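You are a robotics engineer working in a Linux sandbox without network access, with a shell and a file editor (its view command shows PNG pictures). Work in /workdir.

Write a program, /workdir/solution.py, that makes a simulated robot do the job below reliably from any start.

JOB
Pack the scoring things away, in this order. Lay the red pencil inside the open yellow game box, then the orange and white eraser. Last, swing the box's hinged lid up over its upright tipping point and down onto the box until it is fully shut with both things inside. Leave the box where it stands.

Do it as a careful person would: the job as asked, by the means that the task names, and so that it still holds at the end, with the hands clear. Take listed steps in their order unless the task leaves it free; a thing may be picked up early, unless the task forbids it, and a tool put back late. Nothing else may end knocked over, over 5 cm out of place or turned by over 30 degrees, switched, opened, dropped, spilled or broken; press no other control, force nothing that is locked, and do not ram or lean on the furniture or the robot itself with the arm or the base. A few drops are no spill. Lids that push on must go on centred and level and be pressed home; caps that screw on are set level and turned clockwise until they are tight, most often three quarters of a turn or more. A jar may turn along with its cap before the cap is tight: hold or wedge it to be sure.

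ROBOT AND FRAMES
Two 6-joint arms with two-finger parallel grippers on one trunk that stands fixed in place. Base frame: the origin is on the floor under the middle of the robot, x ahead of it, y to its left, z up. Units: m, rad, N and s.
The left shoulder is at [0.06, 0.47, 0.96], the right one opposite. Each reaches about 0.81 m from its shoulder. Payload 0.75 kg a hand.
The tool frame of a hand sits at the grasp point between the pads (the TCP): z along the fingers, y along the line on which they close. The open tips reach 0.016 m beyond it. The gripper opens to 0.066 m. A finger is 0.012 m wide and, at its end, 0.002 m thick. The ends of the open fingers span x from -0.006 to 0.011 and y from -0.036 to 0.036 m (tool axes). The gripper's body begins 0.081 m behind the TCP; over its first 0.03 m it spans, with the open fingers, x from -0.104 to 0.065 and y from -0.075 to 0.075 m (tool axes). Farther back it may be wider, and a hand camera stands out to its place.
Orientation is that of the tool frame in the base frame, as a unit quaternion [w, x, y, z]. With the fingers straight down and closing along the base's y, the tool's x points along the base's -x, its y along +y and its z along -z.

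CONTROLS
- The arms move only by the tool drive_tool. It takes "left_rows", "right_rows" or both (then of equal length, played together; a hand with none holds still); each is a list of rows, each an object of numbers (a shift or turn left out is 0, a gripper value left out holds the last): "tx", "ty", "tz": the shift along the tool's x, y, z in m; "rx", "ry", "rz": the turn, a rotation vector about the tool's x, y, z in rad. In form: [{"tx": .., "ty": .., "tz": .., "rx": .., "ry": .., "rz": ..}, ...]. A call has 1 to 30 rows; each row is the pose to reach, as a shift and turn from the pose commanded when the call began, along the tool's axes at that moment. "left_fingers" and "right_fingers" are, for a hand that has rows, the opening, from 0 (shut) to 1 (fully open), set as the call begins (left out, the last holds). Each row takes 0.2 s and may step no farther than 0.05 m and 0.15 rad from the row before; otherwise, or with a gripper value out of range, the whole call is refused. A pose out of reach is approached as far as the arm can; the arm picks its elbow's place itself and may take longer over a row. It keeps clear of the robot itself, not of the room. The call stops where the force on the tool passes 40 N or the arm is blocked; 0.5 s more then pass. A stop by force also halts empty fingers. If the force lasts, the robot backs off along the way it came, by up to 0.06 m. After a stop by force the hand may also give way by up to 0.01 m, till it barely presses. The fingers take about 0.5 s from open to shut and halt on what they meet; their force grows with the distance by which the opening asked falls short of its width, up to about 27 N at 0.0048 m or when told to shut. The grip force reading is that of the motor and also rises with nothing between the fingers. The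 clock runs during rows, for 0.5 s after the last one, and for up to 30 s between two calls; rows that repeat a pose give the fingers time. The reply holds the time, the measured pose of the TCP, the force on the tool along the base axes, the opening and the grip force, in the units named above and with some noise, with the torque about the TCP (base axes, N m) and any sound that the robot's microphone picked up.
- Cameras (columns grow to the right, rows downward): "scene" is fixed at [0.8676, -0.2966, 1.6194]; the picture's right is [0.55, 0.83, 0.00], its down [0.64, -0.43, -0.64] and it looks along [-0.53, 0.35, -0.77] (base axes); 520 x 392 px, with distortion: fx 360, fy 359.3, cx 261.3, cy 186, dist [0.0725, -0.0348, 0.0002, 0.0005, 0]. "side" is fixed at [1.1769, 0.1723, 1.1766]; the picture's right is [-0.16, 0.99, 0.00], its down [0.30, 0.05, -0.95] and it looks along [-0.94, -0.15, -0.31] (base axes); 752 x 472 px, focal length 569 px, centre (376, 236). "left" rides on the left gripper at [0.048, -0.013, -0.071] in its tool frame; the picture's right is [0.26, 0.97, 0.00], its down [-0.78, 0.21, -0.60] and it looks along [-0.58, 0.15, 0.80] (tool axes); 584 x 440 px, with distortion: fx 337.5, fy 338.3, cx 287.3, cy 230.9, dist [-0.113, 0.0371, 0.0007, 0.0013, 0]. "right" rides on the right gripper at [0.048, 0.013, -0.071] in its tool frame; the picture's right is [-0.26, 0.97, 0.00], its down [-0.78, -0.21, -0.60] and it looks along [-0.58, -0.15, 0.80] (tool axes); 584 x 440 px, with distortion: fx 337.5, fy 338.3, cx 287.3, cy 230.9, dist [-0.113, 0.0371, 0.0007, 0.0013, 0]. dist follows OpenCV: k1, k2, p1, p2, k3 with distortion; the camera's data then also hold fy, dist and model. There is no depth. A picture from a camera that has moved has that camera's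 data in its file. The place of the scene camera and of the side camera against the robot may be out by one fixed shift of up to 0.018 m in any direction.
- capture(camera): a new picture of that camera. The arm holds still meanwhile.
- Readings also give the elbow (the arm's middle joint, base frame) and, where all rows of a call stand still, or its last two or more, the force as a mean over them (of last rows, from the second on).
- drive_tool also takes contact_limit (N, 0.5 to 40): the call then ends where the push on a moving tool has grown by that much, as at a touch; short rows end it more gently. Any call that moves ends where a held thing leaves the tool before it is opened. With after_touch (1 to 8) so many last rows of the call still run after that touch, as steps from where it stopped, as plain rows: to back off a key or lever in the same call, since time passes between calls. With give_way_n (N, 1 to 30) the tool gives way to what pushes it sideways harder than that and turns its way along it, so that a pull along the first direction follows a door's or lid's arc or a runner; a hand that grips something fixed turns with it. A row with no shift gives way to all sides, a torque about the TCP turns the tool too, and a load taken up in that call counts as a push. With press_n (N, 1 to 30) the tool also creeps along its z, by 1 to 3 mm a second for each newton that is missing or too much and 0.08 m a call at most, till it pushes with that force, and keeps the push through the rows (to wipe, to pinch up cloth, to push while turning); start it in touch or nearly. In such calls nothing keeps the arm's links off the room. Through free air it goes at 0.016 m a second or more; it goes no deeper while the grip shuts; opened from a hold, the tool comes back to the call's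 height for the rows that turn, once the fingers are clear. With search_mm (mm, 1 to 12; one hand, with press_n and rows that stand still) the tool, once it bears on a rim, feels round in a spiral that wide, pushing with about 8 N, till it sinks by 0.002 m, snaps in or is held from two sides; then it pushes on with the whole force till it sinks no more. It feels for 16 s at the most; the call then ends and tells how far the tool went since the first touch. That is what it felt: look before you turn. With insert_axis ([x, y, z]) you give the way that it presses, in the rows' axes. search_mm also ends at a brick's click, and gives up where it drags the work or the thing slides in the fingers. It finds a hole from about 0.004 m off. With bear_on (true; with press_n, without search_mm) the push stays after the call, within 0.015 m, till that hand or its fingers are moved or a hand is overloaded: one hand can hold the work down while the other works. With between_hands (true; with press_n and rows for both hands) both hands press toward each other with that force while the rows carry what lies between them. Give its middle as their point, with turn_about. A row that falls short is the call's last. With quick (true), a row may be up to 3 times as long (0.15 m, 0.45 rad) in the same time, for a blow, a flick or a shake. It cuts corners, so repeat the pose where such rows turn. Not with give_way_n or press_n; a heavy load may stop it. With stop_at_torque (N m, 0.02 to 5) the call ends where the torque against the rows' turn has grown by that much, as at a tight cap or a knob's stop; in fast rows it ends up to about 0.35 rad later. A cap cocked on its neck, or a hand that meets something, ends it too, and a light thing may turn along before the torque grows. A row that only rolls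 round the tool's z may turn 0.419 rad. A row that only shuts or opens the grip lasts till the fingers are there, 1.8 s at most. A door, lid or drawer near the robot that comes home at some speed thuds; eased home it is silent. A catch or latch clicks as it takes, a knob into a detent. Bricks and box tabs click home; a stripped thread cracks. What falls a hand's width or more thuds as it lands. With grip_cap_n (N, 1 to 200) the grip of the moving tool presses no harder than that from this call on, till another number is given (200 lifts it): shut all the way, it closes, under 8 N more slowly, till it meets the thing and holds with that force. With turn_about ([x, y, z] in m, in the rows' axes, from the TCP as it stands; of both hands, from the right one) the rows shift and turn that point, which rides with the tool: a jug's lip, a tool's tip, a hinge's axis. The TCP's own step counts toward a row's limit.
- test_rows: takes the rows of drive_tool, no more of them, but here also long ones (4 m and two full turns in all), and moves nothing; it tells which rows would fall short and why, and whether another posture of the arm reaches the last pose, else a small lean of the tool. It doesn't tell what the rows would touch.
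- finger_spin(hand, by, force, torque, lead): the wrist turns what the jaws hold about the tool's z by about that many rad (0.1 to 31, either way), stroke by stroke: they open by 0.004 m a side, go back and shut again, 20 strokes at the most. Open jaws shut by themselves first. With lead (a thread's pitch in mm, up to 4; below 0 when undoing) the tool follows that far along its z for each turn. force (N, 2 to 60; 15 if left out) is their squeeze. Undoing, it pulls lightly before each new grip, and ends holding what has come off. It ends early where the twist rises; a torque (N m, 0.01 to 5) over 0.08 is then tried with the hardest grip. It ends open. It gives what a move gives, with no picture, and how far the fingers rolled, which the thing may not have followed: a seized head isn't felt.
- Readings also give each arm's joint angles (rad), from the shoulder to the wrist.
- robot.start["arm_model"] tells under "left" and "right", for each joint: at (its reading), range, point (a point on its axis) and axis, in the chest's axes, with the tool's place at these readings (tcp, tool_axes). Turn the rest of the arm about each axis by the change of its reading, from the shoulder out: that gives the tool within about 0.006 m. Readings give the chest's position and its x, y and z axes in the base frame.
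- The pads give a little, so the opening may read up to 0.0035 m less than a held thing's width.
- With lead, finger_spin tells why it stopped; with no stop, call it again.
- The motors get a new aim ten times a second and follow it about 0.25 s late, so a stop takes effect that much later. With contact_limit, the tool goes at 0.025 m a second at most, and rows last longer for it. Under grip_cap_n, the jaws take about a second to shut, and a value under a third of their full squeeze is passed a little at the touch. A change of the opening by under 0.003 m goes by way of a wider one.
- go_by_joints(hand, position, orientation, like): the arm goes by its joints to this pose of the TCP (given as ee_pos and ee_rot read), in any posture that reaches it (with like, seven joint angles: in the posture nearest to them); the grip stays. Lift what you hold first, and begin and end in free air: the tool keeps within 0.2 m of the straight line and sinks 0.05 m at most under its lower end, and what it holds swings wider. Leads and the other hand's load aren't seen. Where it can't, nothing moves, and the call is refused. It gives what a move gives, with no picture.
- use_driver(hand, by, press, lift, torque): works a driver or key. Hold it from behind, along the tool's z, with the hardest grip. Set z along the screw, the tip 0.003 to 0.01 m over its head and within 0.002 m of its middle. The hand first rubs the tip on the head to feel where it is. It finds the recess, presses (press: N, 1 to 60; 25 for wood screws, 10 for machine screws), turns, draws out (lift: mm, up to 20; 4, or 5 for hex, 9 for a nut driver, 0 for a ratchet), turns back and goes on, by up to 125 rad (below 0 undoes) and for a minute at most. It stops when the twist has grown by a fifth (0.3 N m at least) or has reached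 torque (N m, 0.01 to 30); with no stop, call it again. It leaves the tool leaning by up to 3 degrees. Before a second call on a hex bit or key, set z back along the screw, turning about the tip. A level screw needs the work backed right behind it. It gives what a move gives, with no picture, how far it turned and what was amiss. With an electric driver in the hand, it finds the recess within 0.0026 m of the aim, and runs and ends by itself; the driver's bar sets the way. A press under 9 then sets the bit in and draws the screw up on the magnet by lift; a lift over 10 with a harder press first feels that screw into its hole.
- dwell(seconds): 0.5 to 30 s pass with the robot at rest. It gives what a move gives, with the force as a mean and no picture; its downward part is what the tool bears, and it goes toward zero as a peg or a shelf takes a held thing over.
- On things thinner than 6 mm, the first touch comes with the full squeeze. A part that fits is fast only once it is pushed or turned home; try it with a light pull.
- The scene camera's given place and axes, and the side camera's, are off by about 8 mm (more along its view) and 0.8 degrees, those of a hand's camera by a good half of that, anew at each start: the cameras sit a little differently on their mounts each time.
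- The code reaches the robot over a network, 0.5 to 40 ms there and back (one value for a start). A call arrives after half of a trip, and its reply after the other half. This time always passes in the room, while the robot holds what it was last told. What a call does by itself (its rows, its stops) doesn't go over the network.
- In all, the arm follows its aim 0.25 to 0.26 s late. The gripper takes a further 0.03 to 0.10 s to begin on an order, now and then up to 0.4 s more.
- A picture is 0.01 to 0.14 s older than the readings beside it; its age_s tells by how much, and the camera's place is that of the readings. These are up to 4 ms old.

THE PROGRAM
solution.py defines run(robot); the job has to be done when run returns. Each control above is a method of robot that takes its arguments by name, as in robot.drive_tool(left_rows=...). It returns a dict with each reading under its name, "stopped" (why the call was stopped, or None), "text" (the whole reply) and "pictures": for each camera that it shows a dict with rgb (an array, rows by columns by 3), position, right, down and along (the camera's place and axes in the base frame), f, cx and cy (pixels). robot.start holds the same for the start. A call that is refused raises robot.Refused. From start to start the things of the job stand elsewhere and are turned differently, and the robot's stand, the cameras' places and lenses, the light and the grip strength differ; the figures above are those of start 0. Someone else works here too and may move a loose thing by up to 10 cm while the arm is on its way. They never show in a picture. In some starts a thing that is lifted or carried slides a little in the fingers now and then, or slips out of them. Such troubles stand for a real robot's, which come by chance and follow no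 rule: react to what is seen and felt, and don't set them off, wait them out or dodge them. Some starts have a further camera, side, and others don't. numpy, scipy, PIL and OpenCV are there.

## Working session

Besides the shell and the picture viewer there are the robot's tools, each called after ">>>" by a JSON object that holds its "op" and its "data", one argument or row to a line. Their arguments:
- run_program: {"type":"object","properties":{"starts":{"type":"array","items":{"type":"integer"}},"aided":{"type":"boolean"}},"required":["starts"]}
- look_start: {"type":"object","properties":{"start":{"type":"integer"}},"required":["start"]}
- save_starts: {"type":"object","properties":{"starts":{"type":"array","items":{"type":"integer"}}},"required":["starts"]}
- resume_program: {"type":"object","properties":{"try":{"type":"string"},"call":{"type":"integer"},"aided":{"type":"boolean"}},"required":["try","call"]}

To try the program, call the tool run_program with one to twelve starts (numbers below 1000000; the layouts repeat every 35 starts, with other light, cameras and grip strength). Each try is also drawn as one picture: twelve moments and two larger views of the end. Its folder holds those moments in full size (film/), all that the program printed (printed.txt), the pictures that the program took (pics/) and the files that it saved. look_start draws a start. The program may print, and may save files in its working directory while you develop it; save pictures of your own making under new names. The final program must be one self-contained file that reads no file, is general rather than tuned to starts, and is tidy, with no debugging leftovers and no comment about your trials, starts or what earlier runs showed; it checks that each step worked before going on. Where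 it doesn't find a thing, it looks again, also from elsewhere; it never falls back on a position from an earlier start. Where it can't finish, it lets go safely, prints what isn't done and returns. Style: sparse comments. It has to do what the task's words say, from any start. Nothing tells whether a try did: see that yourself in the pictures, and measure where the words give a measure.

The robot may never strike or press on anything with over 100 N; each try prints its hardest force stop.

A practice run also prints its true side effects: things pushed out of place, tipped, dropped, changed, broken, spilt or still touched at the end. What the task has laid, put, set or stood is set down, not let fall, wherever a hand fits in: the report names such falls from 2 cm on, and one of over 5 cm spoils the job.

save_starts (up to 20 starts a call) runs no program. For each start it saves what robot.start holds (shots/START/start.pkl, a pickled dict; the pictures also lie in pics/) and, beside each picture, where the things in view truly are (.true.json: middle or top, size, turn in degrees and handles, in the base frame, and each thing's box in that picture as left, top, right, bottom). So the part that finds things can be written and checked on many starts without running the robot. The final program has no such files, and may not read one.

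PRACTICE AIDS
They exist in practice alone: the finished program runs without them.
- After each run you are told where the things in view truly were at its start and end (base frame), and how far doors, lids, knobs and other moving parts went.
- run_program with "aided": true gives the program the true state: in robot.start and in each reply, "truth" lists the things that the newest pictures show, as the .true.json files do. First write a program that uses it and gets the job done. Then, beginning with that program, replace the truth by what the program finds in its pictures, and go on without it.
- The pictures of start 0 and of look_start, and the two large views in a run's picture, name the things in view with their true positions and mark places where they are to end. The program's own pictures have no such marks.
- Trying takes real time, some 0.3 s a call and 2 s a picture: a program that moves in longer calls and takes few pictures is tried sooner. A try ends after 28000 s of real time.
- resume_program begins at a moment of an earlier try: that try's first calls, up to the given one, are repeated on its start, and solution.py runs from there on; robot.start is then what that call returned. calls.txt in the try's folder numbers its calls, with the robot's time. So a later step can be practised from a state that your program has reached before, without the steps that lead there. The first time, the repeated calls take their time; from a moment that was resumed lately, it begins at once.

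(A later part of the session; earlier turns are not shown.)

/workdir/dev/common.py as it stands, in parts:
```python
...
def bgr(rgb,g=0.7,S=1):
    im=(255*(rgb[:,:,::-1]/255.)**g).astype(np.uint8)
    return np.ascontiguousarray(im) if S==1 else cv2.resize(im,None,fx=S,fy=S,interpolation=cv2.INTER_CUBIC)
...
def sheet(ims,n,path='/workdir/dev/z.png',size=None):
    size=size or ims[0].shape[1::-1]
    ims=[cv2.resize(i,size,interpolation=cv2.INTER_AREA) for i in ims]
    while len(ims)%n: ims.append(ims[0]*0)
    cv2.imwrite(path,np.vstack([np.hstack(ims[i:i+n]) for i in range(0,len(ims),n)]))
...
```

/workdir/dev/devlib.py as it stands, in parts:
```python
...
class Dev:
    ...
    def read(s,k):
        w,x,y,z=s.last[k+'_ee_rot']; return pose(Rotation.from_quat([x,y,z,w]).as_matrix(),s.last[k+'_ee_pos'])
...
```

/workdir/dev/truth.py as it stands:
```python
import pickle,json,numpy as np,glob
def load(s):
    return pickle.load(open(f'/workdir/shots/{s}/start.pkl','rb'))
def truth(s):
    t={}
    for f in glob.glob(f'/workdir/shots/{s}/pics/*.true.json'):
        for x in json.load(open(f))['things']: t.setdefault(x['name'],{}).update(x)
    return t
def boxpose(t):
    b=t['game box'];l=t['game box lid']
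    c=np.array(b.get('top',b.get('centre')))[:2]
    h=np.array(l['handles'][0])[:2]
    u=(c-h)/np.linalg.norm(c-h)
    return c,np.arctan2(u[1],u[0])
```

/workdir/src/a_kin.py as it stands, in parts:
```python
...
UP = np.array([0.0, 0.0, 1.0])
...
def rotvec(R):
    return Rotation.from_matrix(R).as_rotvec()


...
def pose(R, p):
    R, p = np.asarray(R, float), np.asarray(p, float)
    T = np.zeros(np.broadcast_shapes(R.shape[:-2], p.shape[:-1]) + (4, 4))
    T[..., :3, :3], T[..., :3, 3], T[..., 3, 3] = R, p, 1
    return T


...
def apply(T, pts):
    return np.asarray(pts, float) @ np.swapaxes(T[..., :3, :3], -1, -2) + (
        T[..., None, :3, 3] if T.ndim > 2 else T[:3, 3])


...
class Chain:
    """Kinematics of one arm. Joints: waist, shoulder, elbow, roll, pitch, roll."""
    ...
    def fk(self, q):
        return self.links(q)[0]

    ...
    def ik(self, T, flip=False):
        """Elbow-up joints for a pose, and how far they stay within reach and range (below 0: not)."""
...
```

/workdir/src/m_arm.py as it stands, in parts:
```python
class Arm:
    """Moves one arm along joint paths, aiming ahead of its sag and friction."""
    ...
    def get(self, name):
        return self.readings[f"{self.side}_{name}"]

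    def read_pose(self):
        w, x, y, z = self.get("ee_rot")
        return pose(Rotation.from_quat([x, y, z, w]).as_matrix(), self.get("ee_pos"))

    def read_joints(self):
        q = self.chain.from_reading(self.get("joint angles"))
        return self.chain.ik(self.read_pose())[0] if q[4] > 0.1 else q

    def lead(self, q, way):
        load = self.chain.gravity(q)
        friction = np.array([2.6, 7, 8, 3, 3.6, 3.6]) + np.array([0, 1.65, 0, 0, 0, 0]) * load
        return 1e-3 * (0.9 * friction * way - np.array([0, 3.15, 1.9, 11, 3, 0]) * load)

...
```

View /workdir/runs/008_start23/film.png

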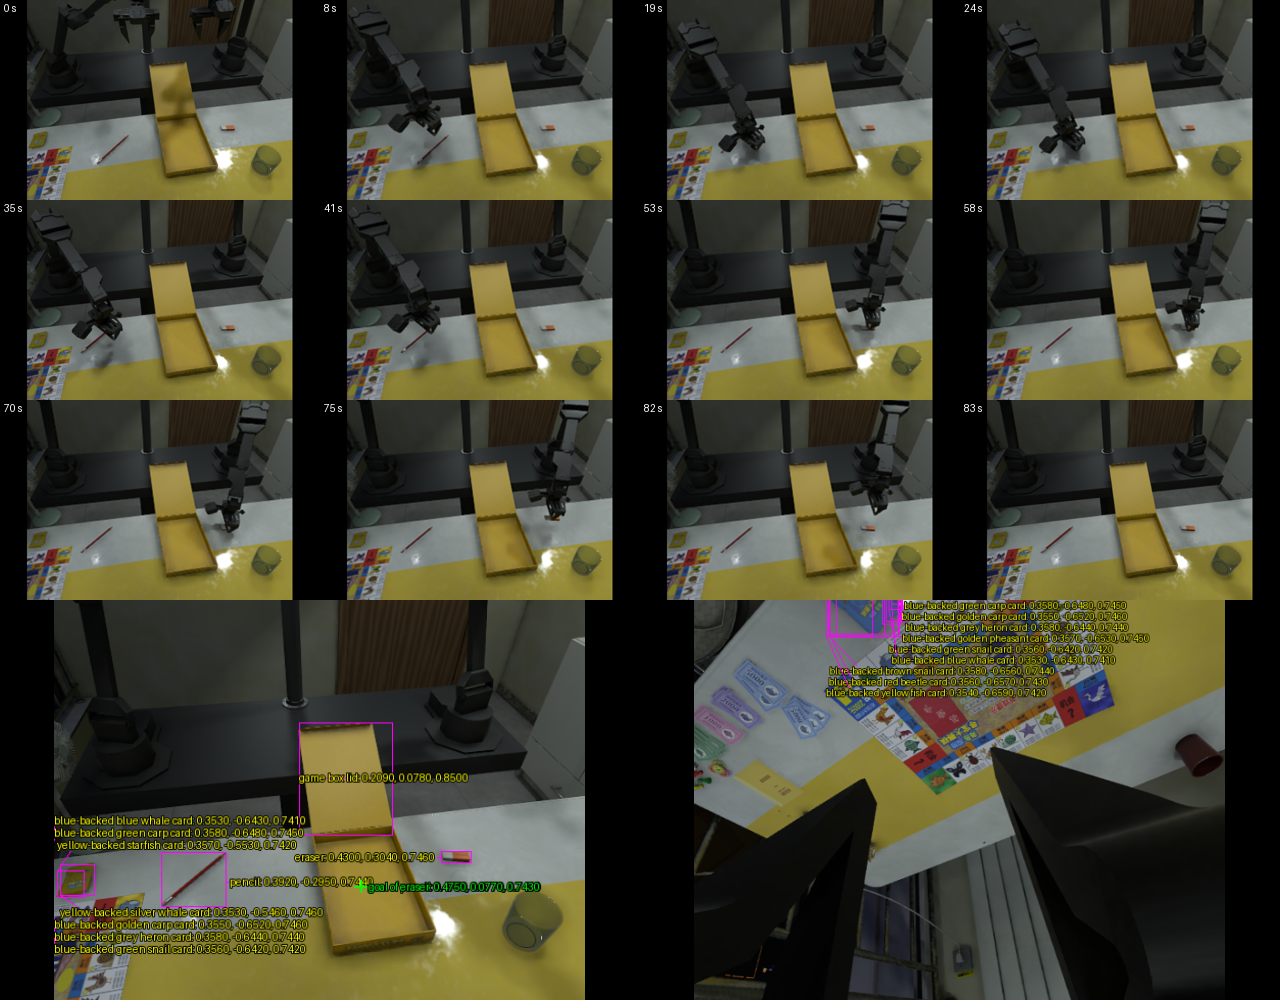

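```bash
cd /workdir; ls -la --time-style=full-iso runs/008_start0 runs/008_start0/pics runs/008_start23 | cut -c24-; grep -v -E "^(left_|right_|chest|time_s|left joints|right joints)" runs/008_start0/printed.txt | cut -c1-260; tail -5 runs/008_start0/printed.txt; ps aux --sort=-%cpu | head; free -m
```

```text
nt   4096 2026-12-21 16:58:01.280540687 +0000 .
nt   4096 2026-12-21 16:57:33.996541912 +0000 ..
nt   4096 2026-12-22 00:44:17.061727762 +0000 .link
nt 271477 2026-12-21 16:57:40.952541600 +0000 c000.png
nt 290909 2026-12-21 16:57:42.460541532 +0000 c001.png
nt 278130 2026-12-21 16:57:43.908541467 +0000 c002.png
nt 281018 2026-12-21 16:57:55.816540932 +0000 c003.png
nt 257979 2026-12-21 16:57:57.688540848 +0000 c004.png
nt 256844 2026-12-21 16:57:59.968540746 +0000 c005.png
nt 413030 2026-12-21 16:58:00.560540719 +0000 c006.png
nt 265477 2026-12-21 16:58:01.284540686 +0000 c007.png
nt   4096 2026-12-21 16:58:01.272878953 +0000 pics
nt   5573 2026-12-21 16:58:05.641399815 +0000 printed.txt
nt  21292 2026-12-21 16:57:34.002357846 +0000 solution.py



t   4096 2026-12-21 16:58:01.272878953 +0000 .
t   4096 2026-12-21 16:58:01.280540687 +0000 ..
t    274 1970-01-01 00:00:00.000000000 +0000 000_left.json
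t 269363 1970-01-01 00:00:00.000000000 +0000 000_left.png
t    277 1970-01-01 00:00:00.000000000 +0000 000_right.json
t 301075 1970-01-01 00:00:00.000000000 +0000 000_right.png
t    276 1970-01-01 00:00:00.000000000 +0000 000_scene.json
t 258917 1970-01-01 00:00:00.000000000 +0000 000_scene.png
t    197 1970-01-01 00:00:00.000000000 +0000 000_side.json
t 413219 1970-01-01 00:00:00.000000000 +0000 000_side.png
t    275 1970-01-01 00:00:00.000000000 +0000 006_right.json
t 281464 1970-01-01 00:00:00.000000000 +0000 006_right.png
t    277 1970-01-01 00:00:00.000000000 +0000 008_right.json
t 293906 1970-01-01 00:00:00.000000000 +0000 008_right.png
t    275 1970-01-01 00:00:00.000000000 +0000 010_right.json
t 284528 1970-01-01 00:00:00.000000000 +0000 010_right.png
t    276 1970-01-01 00:00:00.000000000 +0000 036_right.json
t 286886 1970-01-01 00:00:00.000000000 +0000 036_right.png
t    272 1970-01-01 00:00:00.000000000 +0000 038_right.json
t 270496 1970-01-01 00:00:00.000000000 +0000 038_right.png
t    277 1970-01-01 00:00:00.000000000 +0000 041_right.json
t 269095 1970-01-01 00:00:00.000000000 +0000 041_right.png
t    197 1970-01-01 00:00:00.000000000 +0000 042_side.json
t 409948 1970-01-01 00:00:00.000000000 +0000 042_side.png
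t    276 1970-01-01 00:00:00.000000000 +0000 043_scene.json
t 259990 1970-01-01 00:00:00.000000000 +0000 043_scene.png



nt    4096 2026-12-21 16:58:39.160538985 +0000 .
nt    4096 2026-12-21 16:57:33.996541912 +0000 ..
nt  291448 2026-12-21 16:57:37.824541740 +0000 c000.png
nt  273156 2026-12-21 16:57:39.516541664 +0000 c001.png
nt  257784 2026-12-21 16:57:40.996541598 +0000 c002.png
nt  248016 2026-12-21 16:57:53.052541056 +0000 c003.png
nt  248484 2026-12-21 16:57:54.228541003 +0000 c004.png
nt  284795 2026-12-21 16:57:55.824540932 +0000 c005.png
nt  444695 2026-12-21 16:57:56.396540906 +0000 c006.png
nt  264390 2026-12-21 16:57:57.196540870 +0000 c007.png
nt  275478 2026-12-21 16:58:06.008540474 +0000 c008.png
nt  265435 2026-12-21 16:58:07.600540403 +0000 c009.png
nt  263931 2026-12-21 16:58:09.240540329 +0000 c010.png
nt  265843 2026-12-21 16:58:22.540539732 +0000 c011.png
nt  257766 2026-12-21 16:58:24.436539647 +0000 c012.png
nt  260075 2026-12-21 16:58:26.928539535 +0000 c013.png
nt  452484 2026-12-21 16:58:27.560539506 +0000 c014.png
nt  262469 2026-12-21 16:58:28.040539485 +0000 c015.png
nt    1668 1970-01-01 00:00:00.000000000 +0000 calls.txt
nt    4096 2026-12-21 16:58:39.144538986 +0000 film
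nt 1175818 1970-01-01 00:00:00.000000000 +0000 film.png
nt 3294395 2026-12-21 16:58:32.980539263 +0000 log.pkl
nt    4096 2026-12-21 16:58:28.026874186 +0000 pics
nt   11140 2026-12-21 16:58:31.858264397 +0000 printed.txt
nt   21292 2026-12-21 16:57:31.017805567 +0000 solution.py
right tilt 0 (array([ 0.4,  0.8,  1.4,  0. ,  0.9, -1.2]), np.float64(0.45516973017257323))
  err mm [-1.1  0.4 -0.1] F [-17.4, -7.6, 0.5] t 8.2 None
  err mm [-0.1  1.3  1.7] F [5.0, 2.0, 6.3] t 11.3 None
  err mm [0.2 0.2 1.6] F [5.3, 3.1, 5.2] t 12.8 None
h 20 read [ 0.   0.1 21. ] F [3.8, 2.4, 5.1]  None
h 18 read [-0.1 -0.1 18.4] F [5.6, 3.2, 4.1]  None
h 16 read [-0.3 -0.9 15.3] F [3.7, 1.6, 5.3]  None
h 14 read [-0.1 -1.  14.7] F [3.9, 2.2, 4.5]  None
h 12 read [-0.6 -1.3 12.4] F [2.4, 0.4, 4.4]  None
h 10 read [-0.8 -1.2  9.7] F [-1.2, 0.7, 5.2]  None
h 8 read [-0.7 -1.3  7.6] F [-2.0, -0.4, 4.6]  None
h 6 read [-0.7 -1.5  5.4] F [-3.3, -0.1, 5.3]  None
h 4 read [-0.4 -1.5  3.5] F [2.1, 1.0, 4.7]  None
h 2 read [-0.7 -1.4  2. ] F [0.7, 0.4, 5.4]  None
h 0 read [-0.9 -1.5  0.6] F [0.0, 0.7, 7.7]  None
h -2 read [-0.7 -1.5  0.6] F [-2.6, -0.8, 11.5]  None
h -4 read [-0.5 -1.5  0.6] F [-5.7, -2.4, 13.5]  None
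h -6 read [-0.1 -1.5  0.8] F [-8.4, -3.6, 15.8]  None
h -8 read [ 0.2 -1.5  0.7] F [0.7, -0.1, 20.2]  None
h -10 read [ 0.2 -1.5  0.7] F [-3.2, -1.0, 20.5]  None
h -12 read [ 0.4 -1.5  0.7] F [-6.0, -1.7, 23.4]  None
h -14 read [ 0.4 -1.4  0.5] F [-9.1, -3.7, 26.3]  None
h -16 read [ 0.7 -1.4  0.5] F [-13.0, -5.9, 30.2]  None
h -18 read [ 1.5 -1.3  0.9] F [-0.6, -0.4, -1.5]  stopped in row 2 (right hand): the force on the tool passed its limit at 40 N (the readings are from after the stop); the commanded pose is now the measured one
h -20 read [ 1.5 -1.3  1. ] F [-4.1, -1.5, 1.9]  None
stops so far: 1, the hardest at 40 N
stops so far: 1, the hardest at 40 N
  err mm [ 3.2  0.5 26.5] F [1.5, 0.1, -8.1] t 36.3 None
0.0054 {'name': 'pencil', 'centre': [0.524, -0.297, 0.83], 'size': [0.172, 0.008, 0.008], 'yaw': -88.0, 'tilt': 26, 'foot_top_z': [0.824, 0.836]}
  err mm [ 3.6  1.4 27.4] F [4.8, 2.0, 5.9] t 38.5 None
  err mm [ 0.1  0.1 77. ] F [0.1, -0.5, 0.7] t 40.0 stopped in row 1 (right hand): the force on the tool changed by as much as was asked; the commanded pose now lies on the row's line, as far along as the tool got
stops so far: 1, the hardest at 40 N
stopped in row 1 (right hand): the force on the tool changed by as much as was asked; the commanded pose now lies on the row's line, as far along as the tool got
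stops so far: 1, the hardest at 40 N
[ -3.8  -0.9 -13.7]
right joints allow a turn about the tool's z of: [4.189, -1.745]
chest position: [-0.0001, -0.0, 0.9599]
chest axes: [[1.0, 0.0, 0.0], [0.0, 1.0, 0.0], [0.0, 0.0, 1.0]]
stops so far: 1, the hardest at 40 N
[ -3.8  -0.9 -13.7]
USER       PID %CPU %MEM    VSZ   RSS TTY      STAT START   TIME COMMAND
root         1  0.1  0.3  67380 12700 ?        S<Ll Dec21   0:51 /process_api --firecracker-init --addr 0.0.0.0:2024 --max-ws-buffer-size 32768 --block-local-connections --log-vsock-port 5002 --control-vsock-port 5001 --listen-vsock-port 2024 --tcp-readiness-only --auth-required
root      1195  0.0  0.0      0     0 ?        I    00:44   0:00 [kdamond.0]
root      1157  0.0  0.0      0     0 ?        I    Dec21   0:00 [kworker/0:2-virtio_vsock]
root       382  0.0  0.0      0     0 ?        I    Dec21   0:01 [kworker/1:2-events_power_efficient]
root        38  0.0  0.0      0     0 ?        S    Dec21   0:01 [kcompactd0]
root        15  0.0  0.0      0     0 ?        I    Dec21   0:00 [rcu_preempt]
root        23  0.0  0.0      0     0 ?        S    Dec21   0:00 [migration/1]
root        18  0.0  0.0      0     0 ?        S    Dec21   0:00 [migration/0]
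               total        used        free      shared  buff/cache   available
Mem:            3987         295        3654          13         256        3692
Swap:              0           0           0
```

```bash
cd /workdir; cat > dev/t8.py <<'EOF'
exec(open('/workdir/dev/t6.py').read().split("if __name__=='__main__':\n  base")[0])
np.set_printoptions(precision=1,suppress=True,linewidth=220)
from scipy.linalg import block_diag
for s in range(0,12):
    st=load(s); out=f'{s}'
    for k in('left','right'):
        a=Arm(None,st,k); q=a.read_joints(); T=a.chain.fk(q+a.lead(q,np.zeros(6))); T0=a.read_pose()
        out+=f' | {T0[:3,3]*1e3} {T[:3,3]*1e3} {rotvec(T0[:3,:3]@np.diag([-1,1,-1]))*1e3} {rotvec(T[:3,:3]@np.diag([-1,1,-1]))*1e3} F{a.get("ft_force")}'
    print(out)
for s,k,L in S:
    names=['off','mount','box']
    A=np.concatenate([np.concatenate([o['b'][n][0] for n in names],1) for o in L]); sg=np.concatenate([L[0]['b'][n][1] for n in names]); y=np.concatenate([o['x'] for o in L])
    N=block_diag(*[o['cov']+np.diag([0.006]*3+[0.002]*3)**2 for o in L]); K=A*sg**2@A.T+N; th=sg**2*(A.T@np.linalg.solve(K,y))
    c=Chain(load(s),k); t=truth(s)['pencil' if k=='right' else 'eraser']; p=np.array(t['centre']); y=np.radians(t['yaw']); ax=np.array([np.cos(y),np.sin(y),0]); out=p-c.shoulder
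    if ax[:2]@out[:2]>0: ax=-ax
    z=-UP; yy=np.cross(z,ax); G=pose(np.stack([np.cross(yy,z),yy,z],1),np.r_[p[:2],0.756]); q=c.ik(G)[0]
    print(s,k,th[:12]*1e3,'tip err',(apply(c.fk(q+th[:6]),[0,0,0.016])-apply(c.fk(q),[0,0,0.016]))*1e3)
EOF
OMP_NUM_THREADS=1 python dev/t8.py
cat > dev/t9.py <<'EOF'
exec(open('/workdir/dev/common.py').read())
ims=[bgr(cv2.imread(f'runs/008_start0/c00{i}.png')[:,:,::-1]) for i in range(8)]+[bgr(cv2.imread(f'runs/008_start23/c0{i:02d}.png')[:,:,::-1]) for i in range(8,16)]
sheet(ims,4,size=(486,366))
EOF
python dev/t9.py
```

```text
0 | [ 300.5  470.3 1157.9] [ 299.6  470.3 1161.9] [-2.  6.  0.] [-2.  -9.5 -0. ] F[-0.3, -0.2, 0.6] | [ 304.4 -181.8 1152.8] [ 302.7 -184.  1161.2] [-10.   8.   2.] [ 8.  -8.2  1.7] F[0.4, -0.1, -1.0]
1 | [ 276.    91.6 1152.2] [ 274.2   95.1 1163.2] [12.  6.  0.] [-11.9  -8.5   0.4] F[-1.3, 2.6, -2.3] | [ 257.3 -134.1 1153.5] [ 255.9 -136.8 1162.4] [-8.  2.  0.] [ 13.1 -11.2  -0.3] F[-0.5, -0.7, 0.0]
2 | [ 277.7   86.4 1152.2] [ 275.8   90.  1163.5] [12.  6.  0.] [-12.3  -8.6   0.4] F[1.4, -1.8, 2.9] | [ 271.5 -103.3 1152.5] [ 269.8 -106.5 1162.9] [-10.   6.   0.] [13.1 -8.2 -0.4] F[0.8, 0.0, 0.3]
3 | [ 281.8   71.8 1152.5] [ 279.7   75.8 1164.5] [10.  6. -2.] [-15.3  -8.8  -1.6] F[-1.0, 2.9, -2.0] | [ 301.4 -185.9 1153.1] [ 299.8 -188.  1161.3] [-8.  6.  2.] [  9.7 -10.    1.7] F[-0.1, 0.0, -0.6]
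4 | [ 264.8  119.5 1152.6] [ 263.3  122.4 1162.2] [ 8.  4. -2.] [-14.   -9.8  -1.7] F[-0.1, -0.8, 1.1] | [ 264.1 -120.2 1152.3] [ 262.6 -123.1 1161.9] [-10.   6.   0.] [12.  -7.7 -0.3] F[-1.4, -0.7, -1.1]
5 | [ 305.4  180.  1153.3] [ 303.7  182.2 1161.8] [ 6.  6. -2.] [-12.1 -10.3  -1.7] F[-1.1, 0.6, -1.3] | [ 280.6  -74.4 1151.9] [ 278.6  -78.3 1163.8] [-12.   6.   2.] [13.1 -8.7  1.6] F[0.6, 1.8, 0.9]
6 | [ 300.8  470.6 1178. ] [ 299.5  470.6 1181.9] [0. 6. 0.] [ 0.  -9.6 -0. ] F[-0.3, -0.1, 0.4] | [ 293.5 -298.8 1181.4] [ 291.9 -300.1 1186.6] [-6.  6.  0.] [ 4.6 -9.3 -0.2] F[-0.6, -0.4, 0.6]
7 | [ 256.3  135.9 1177.9] [ 254.5  139.2 1186.7] [10.  6. -2.] [-11.   -7.2  -1.6] F[-1.0, 0.3, -0.6] | [ 300.4 -469.7 1158.4] [ 299.5 -469.7 1162.4] [ 2.  6. -2.] [ 2.  -9.5 -2. ] F[-0.5, -0.2, -1.3]
8 | [ 300.4  470.6 1158.3] [ 299.5  470.6 1162.3] [0. 6. 0.] [ 0.  -9.5 -0. ] F[0.5, 0.6, 0.6] | [ 308.3 -174.6 1153.4] [ 306.5 -176.9 1162.2] [-8.  8.  2.] [10.5 -8.5  1.7] F[-0.1, 0.8, 0.6]
9 | [ 300.1  470.5 1158. ] [ 299.2  470.5 1161.9] [-2.  6.  2.] [-2.  -9.5  2. ] F[-0.4, -1.4, 0.1] | [ 286.4 -209.2 1154.1] [ 285.  -211.  1161.2] [-6.  4.  0.] [ 10.2 -11.   -0.3] F[0.4, 0.3, 0.6]
10 | [ 275.4   93.3 1152.2] [ 273.6   96.7 1163.1] [12.  6. -2.] [-11.8  -8.4  -1.6] F[0.2, 1.4, -0.4] | [ 256.3 -136.2 1153.8] [ 254.9 -138.8 1162.6] [-8.  2. -2.] [ 13.  -11.2  -2.3] F[0.1, 0.3, 0.2]
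11 | [ 262.5  123.5 1153. ] [ 261.   126.3 1162.4] [ 8.  6. -2.] [-13.8  -7.6  -1.7] F[-0.1, -0.2, 0.1] | [ 265.9 -117.1 1152.5] [ 264.4 -120.  1162.2] [-10.   6.   2.] [12.2 -7.8  1.7] F[-0.6, 0.1, -1.1]
0 left [  8.2 -12.3  12.9 -31.5 -12.3  49.1   6.   -0.4   1.4   2.7  -0.9  -4.9] tip err [ 0.9 -3.   3.7]
0 right [  1.8  -6.5   5.4  17.  -20.6 -35.5   3.5   3.5   0.4   1.8  -0.8  -1.4] tip err [2.2 4.9 2. ]
12 left [  1.9 -10.9  10.8 -15.1 -18.6  16.4   2.8  -2.1  -1.4   2.7  -0.8  -4.9] tip err [ 0.9 -2.1  2.5]
12 right [  4.7   8.5  -8.5 -19.7  -2.5  13.6  -9.4  -3.4  -1.6  -1.1   0.4  -2.4] tip err [ 2.3  0.1 -2.1]
14 left [  3.9  12.5 -13.   11.8  30.4 -47.4  -3.3   9.9   4.8   1.2   1.1  -6.3] tip err [-1.9  4.8 -2.6]
14 right [ -4.4  -6.1   5.   18.5 -11.7  35.8  -6.3   2.5   3.7   0.1   3.3   1.2] tip err [1.  1.8 1.7]
16 left [  1.    9.7 -19.4   3.8  28.8  27.   -2.6  -0.7  -0.1   4.    4.9  -6.7] tip err [ 0.5  0.9 -0.1]
16 right [  8.3  -9.5  10.5  14.5 -40.1  36.7  -0.2   0.7   2.5   0.    2.4  -4.7] tip err [3.2 7.4 2. ]
23 left [-27.4   1.3   3.5  66.3 -16.2  13.2 -11.9   6.1   4.    5.6  -1.5   3.2] tip err [ 1.  -2.6 -1. ]
23 right [-0.9 -9.1 10.4  8.8  0.9 16.5  1.3  8.1  5.2  6.4 -3.8  0.3] tip err [-2.7 -0.5  1.8]
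26 left [-10.2  21.7 -23.7  80.6  66.8  24.   -1.4   3.7   3.7   0.2  -1.3  -4.1] tip err [-2.6 13.3 -4.1]
26 right [-28.9  -4.8  -8.3  93.9  24.4   5.2   7.9   3.1   2.7  -0.    0.4  -3. ] tip err [-0.7  1.8  4. ]
```

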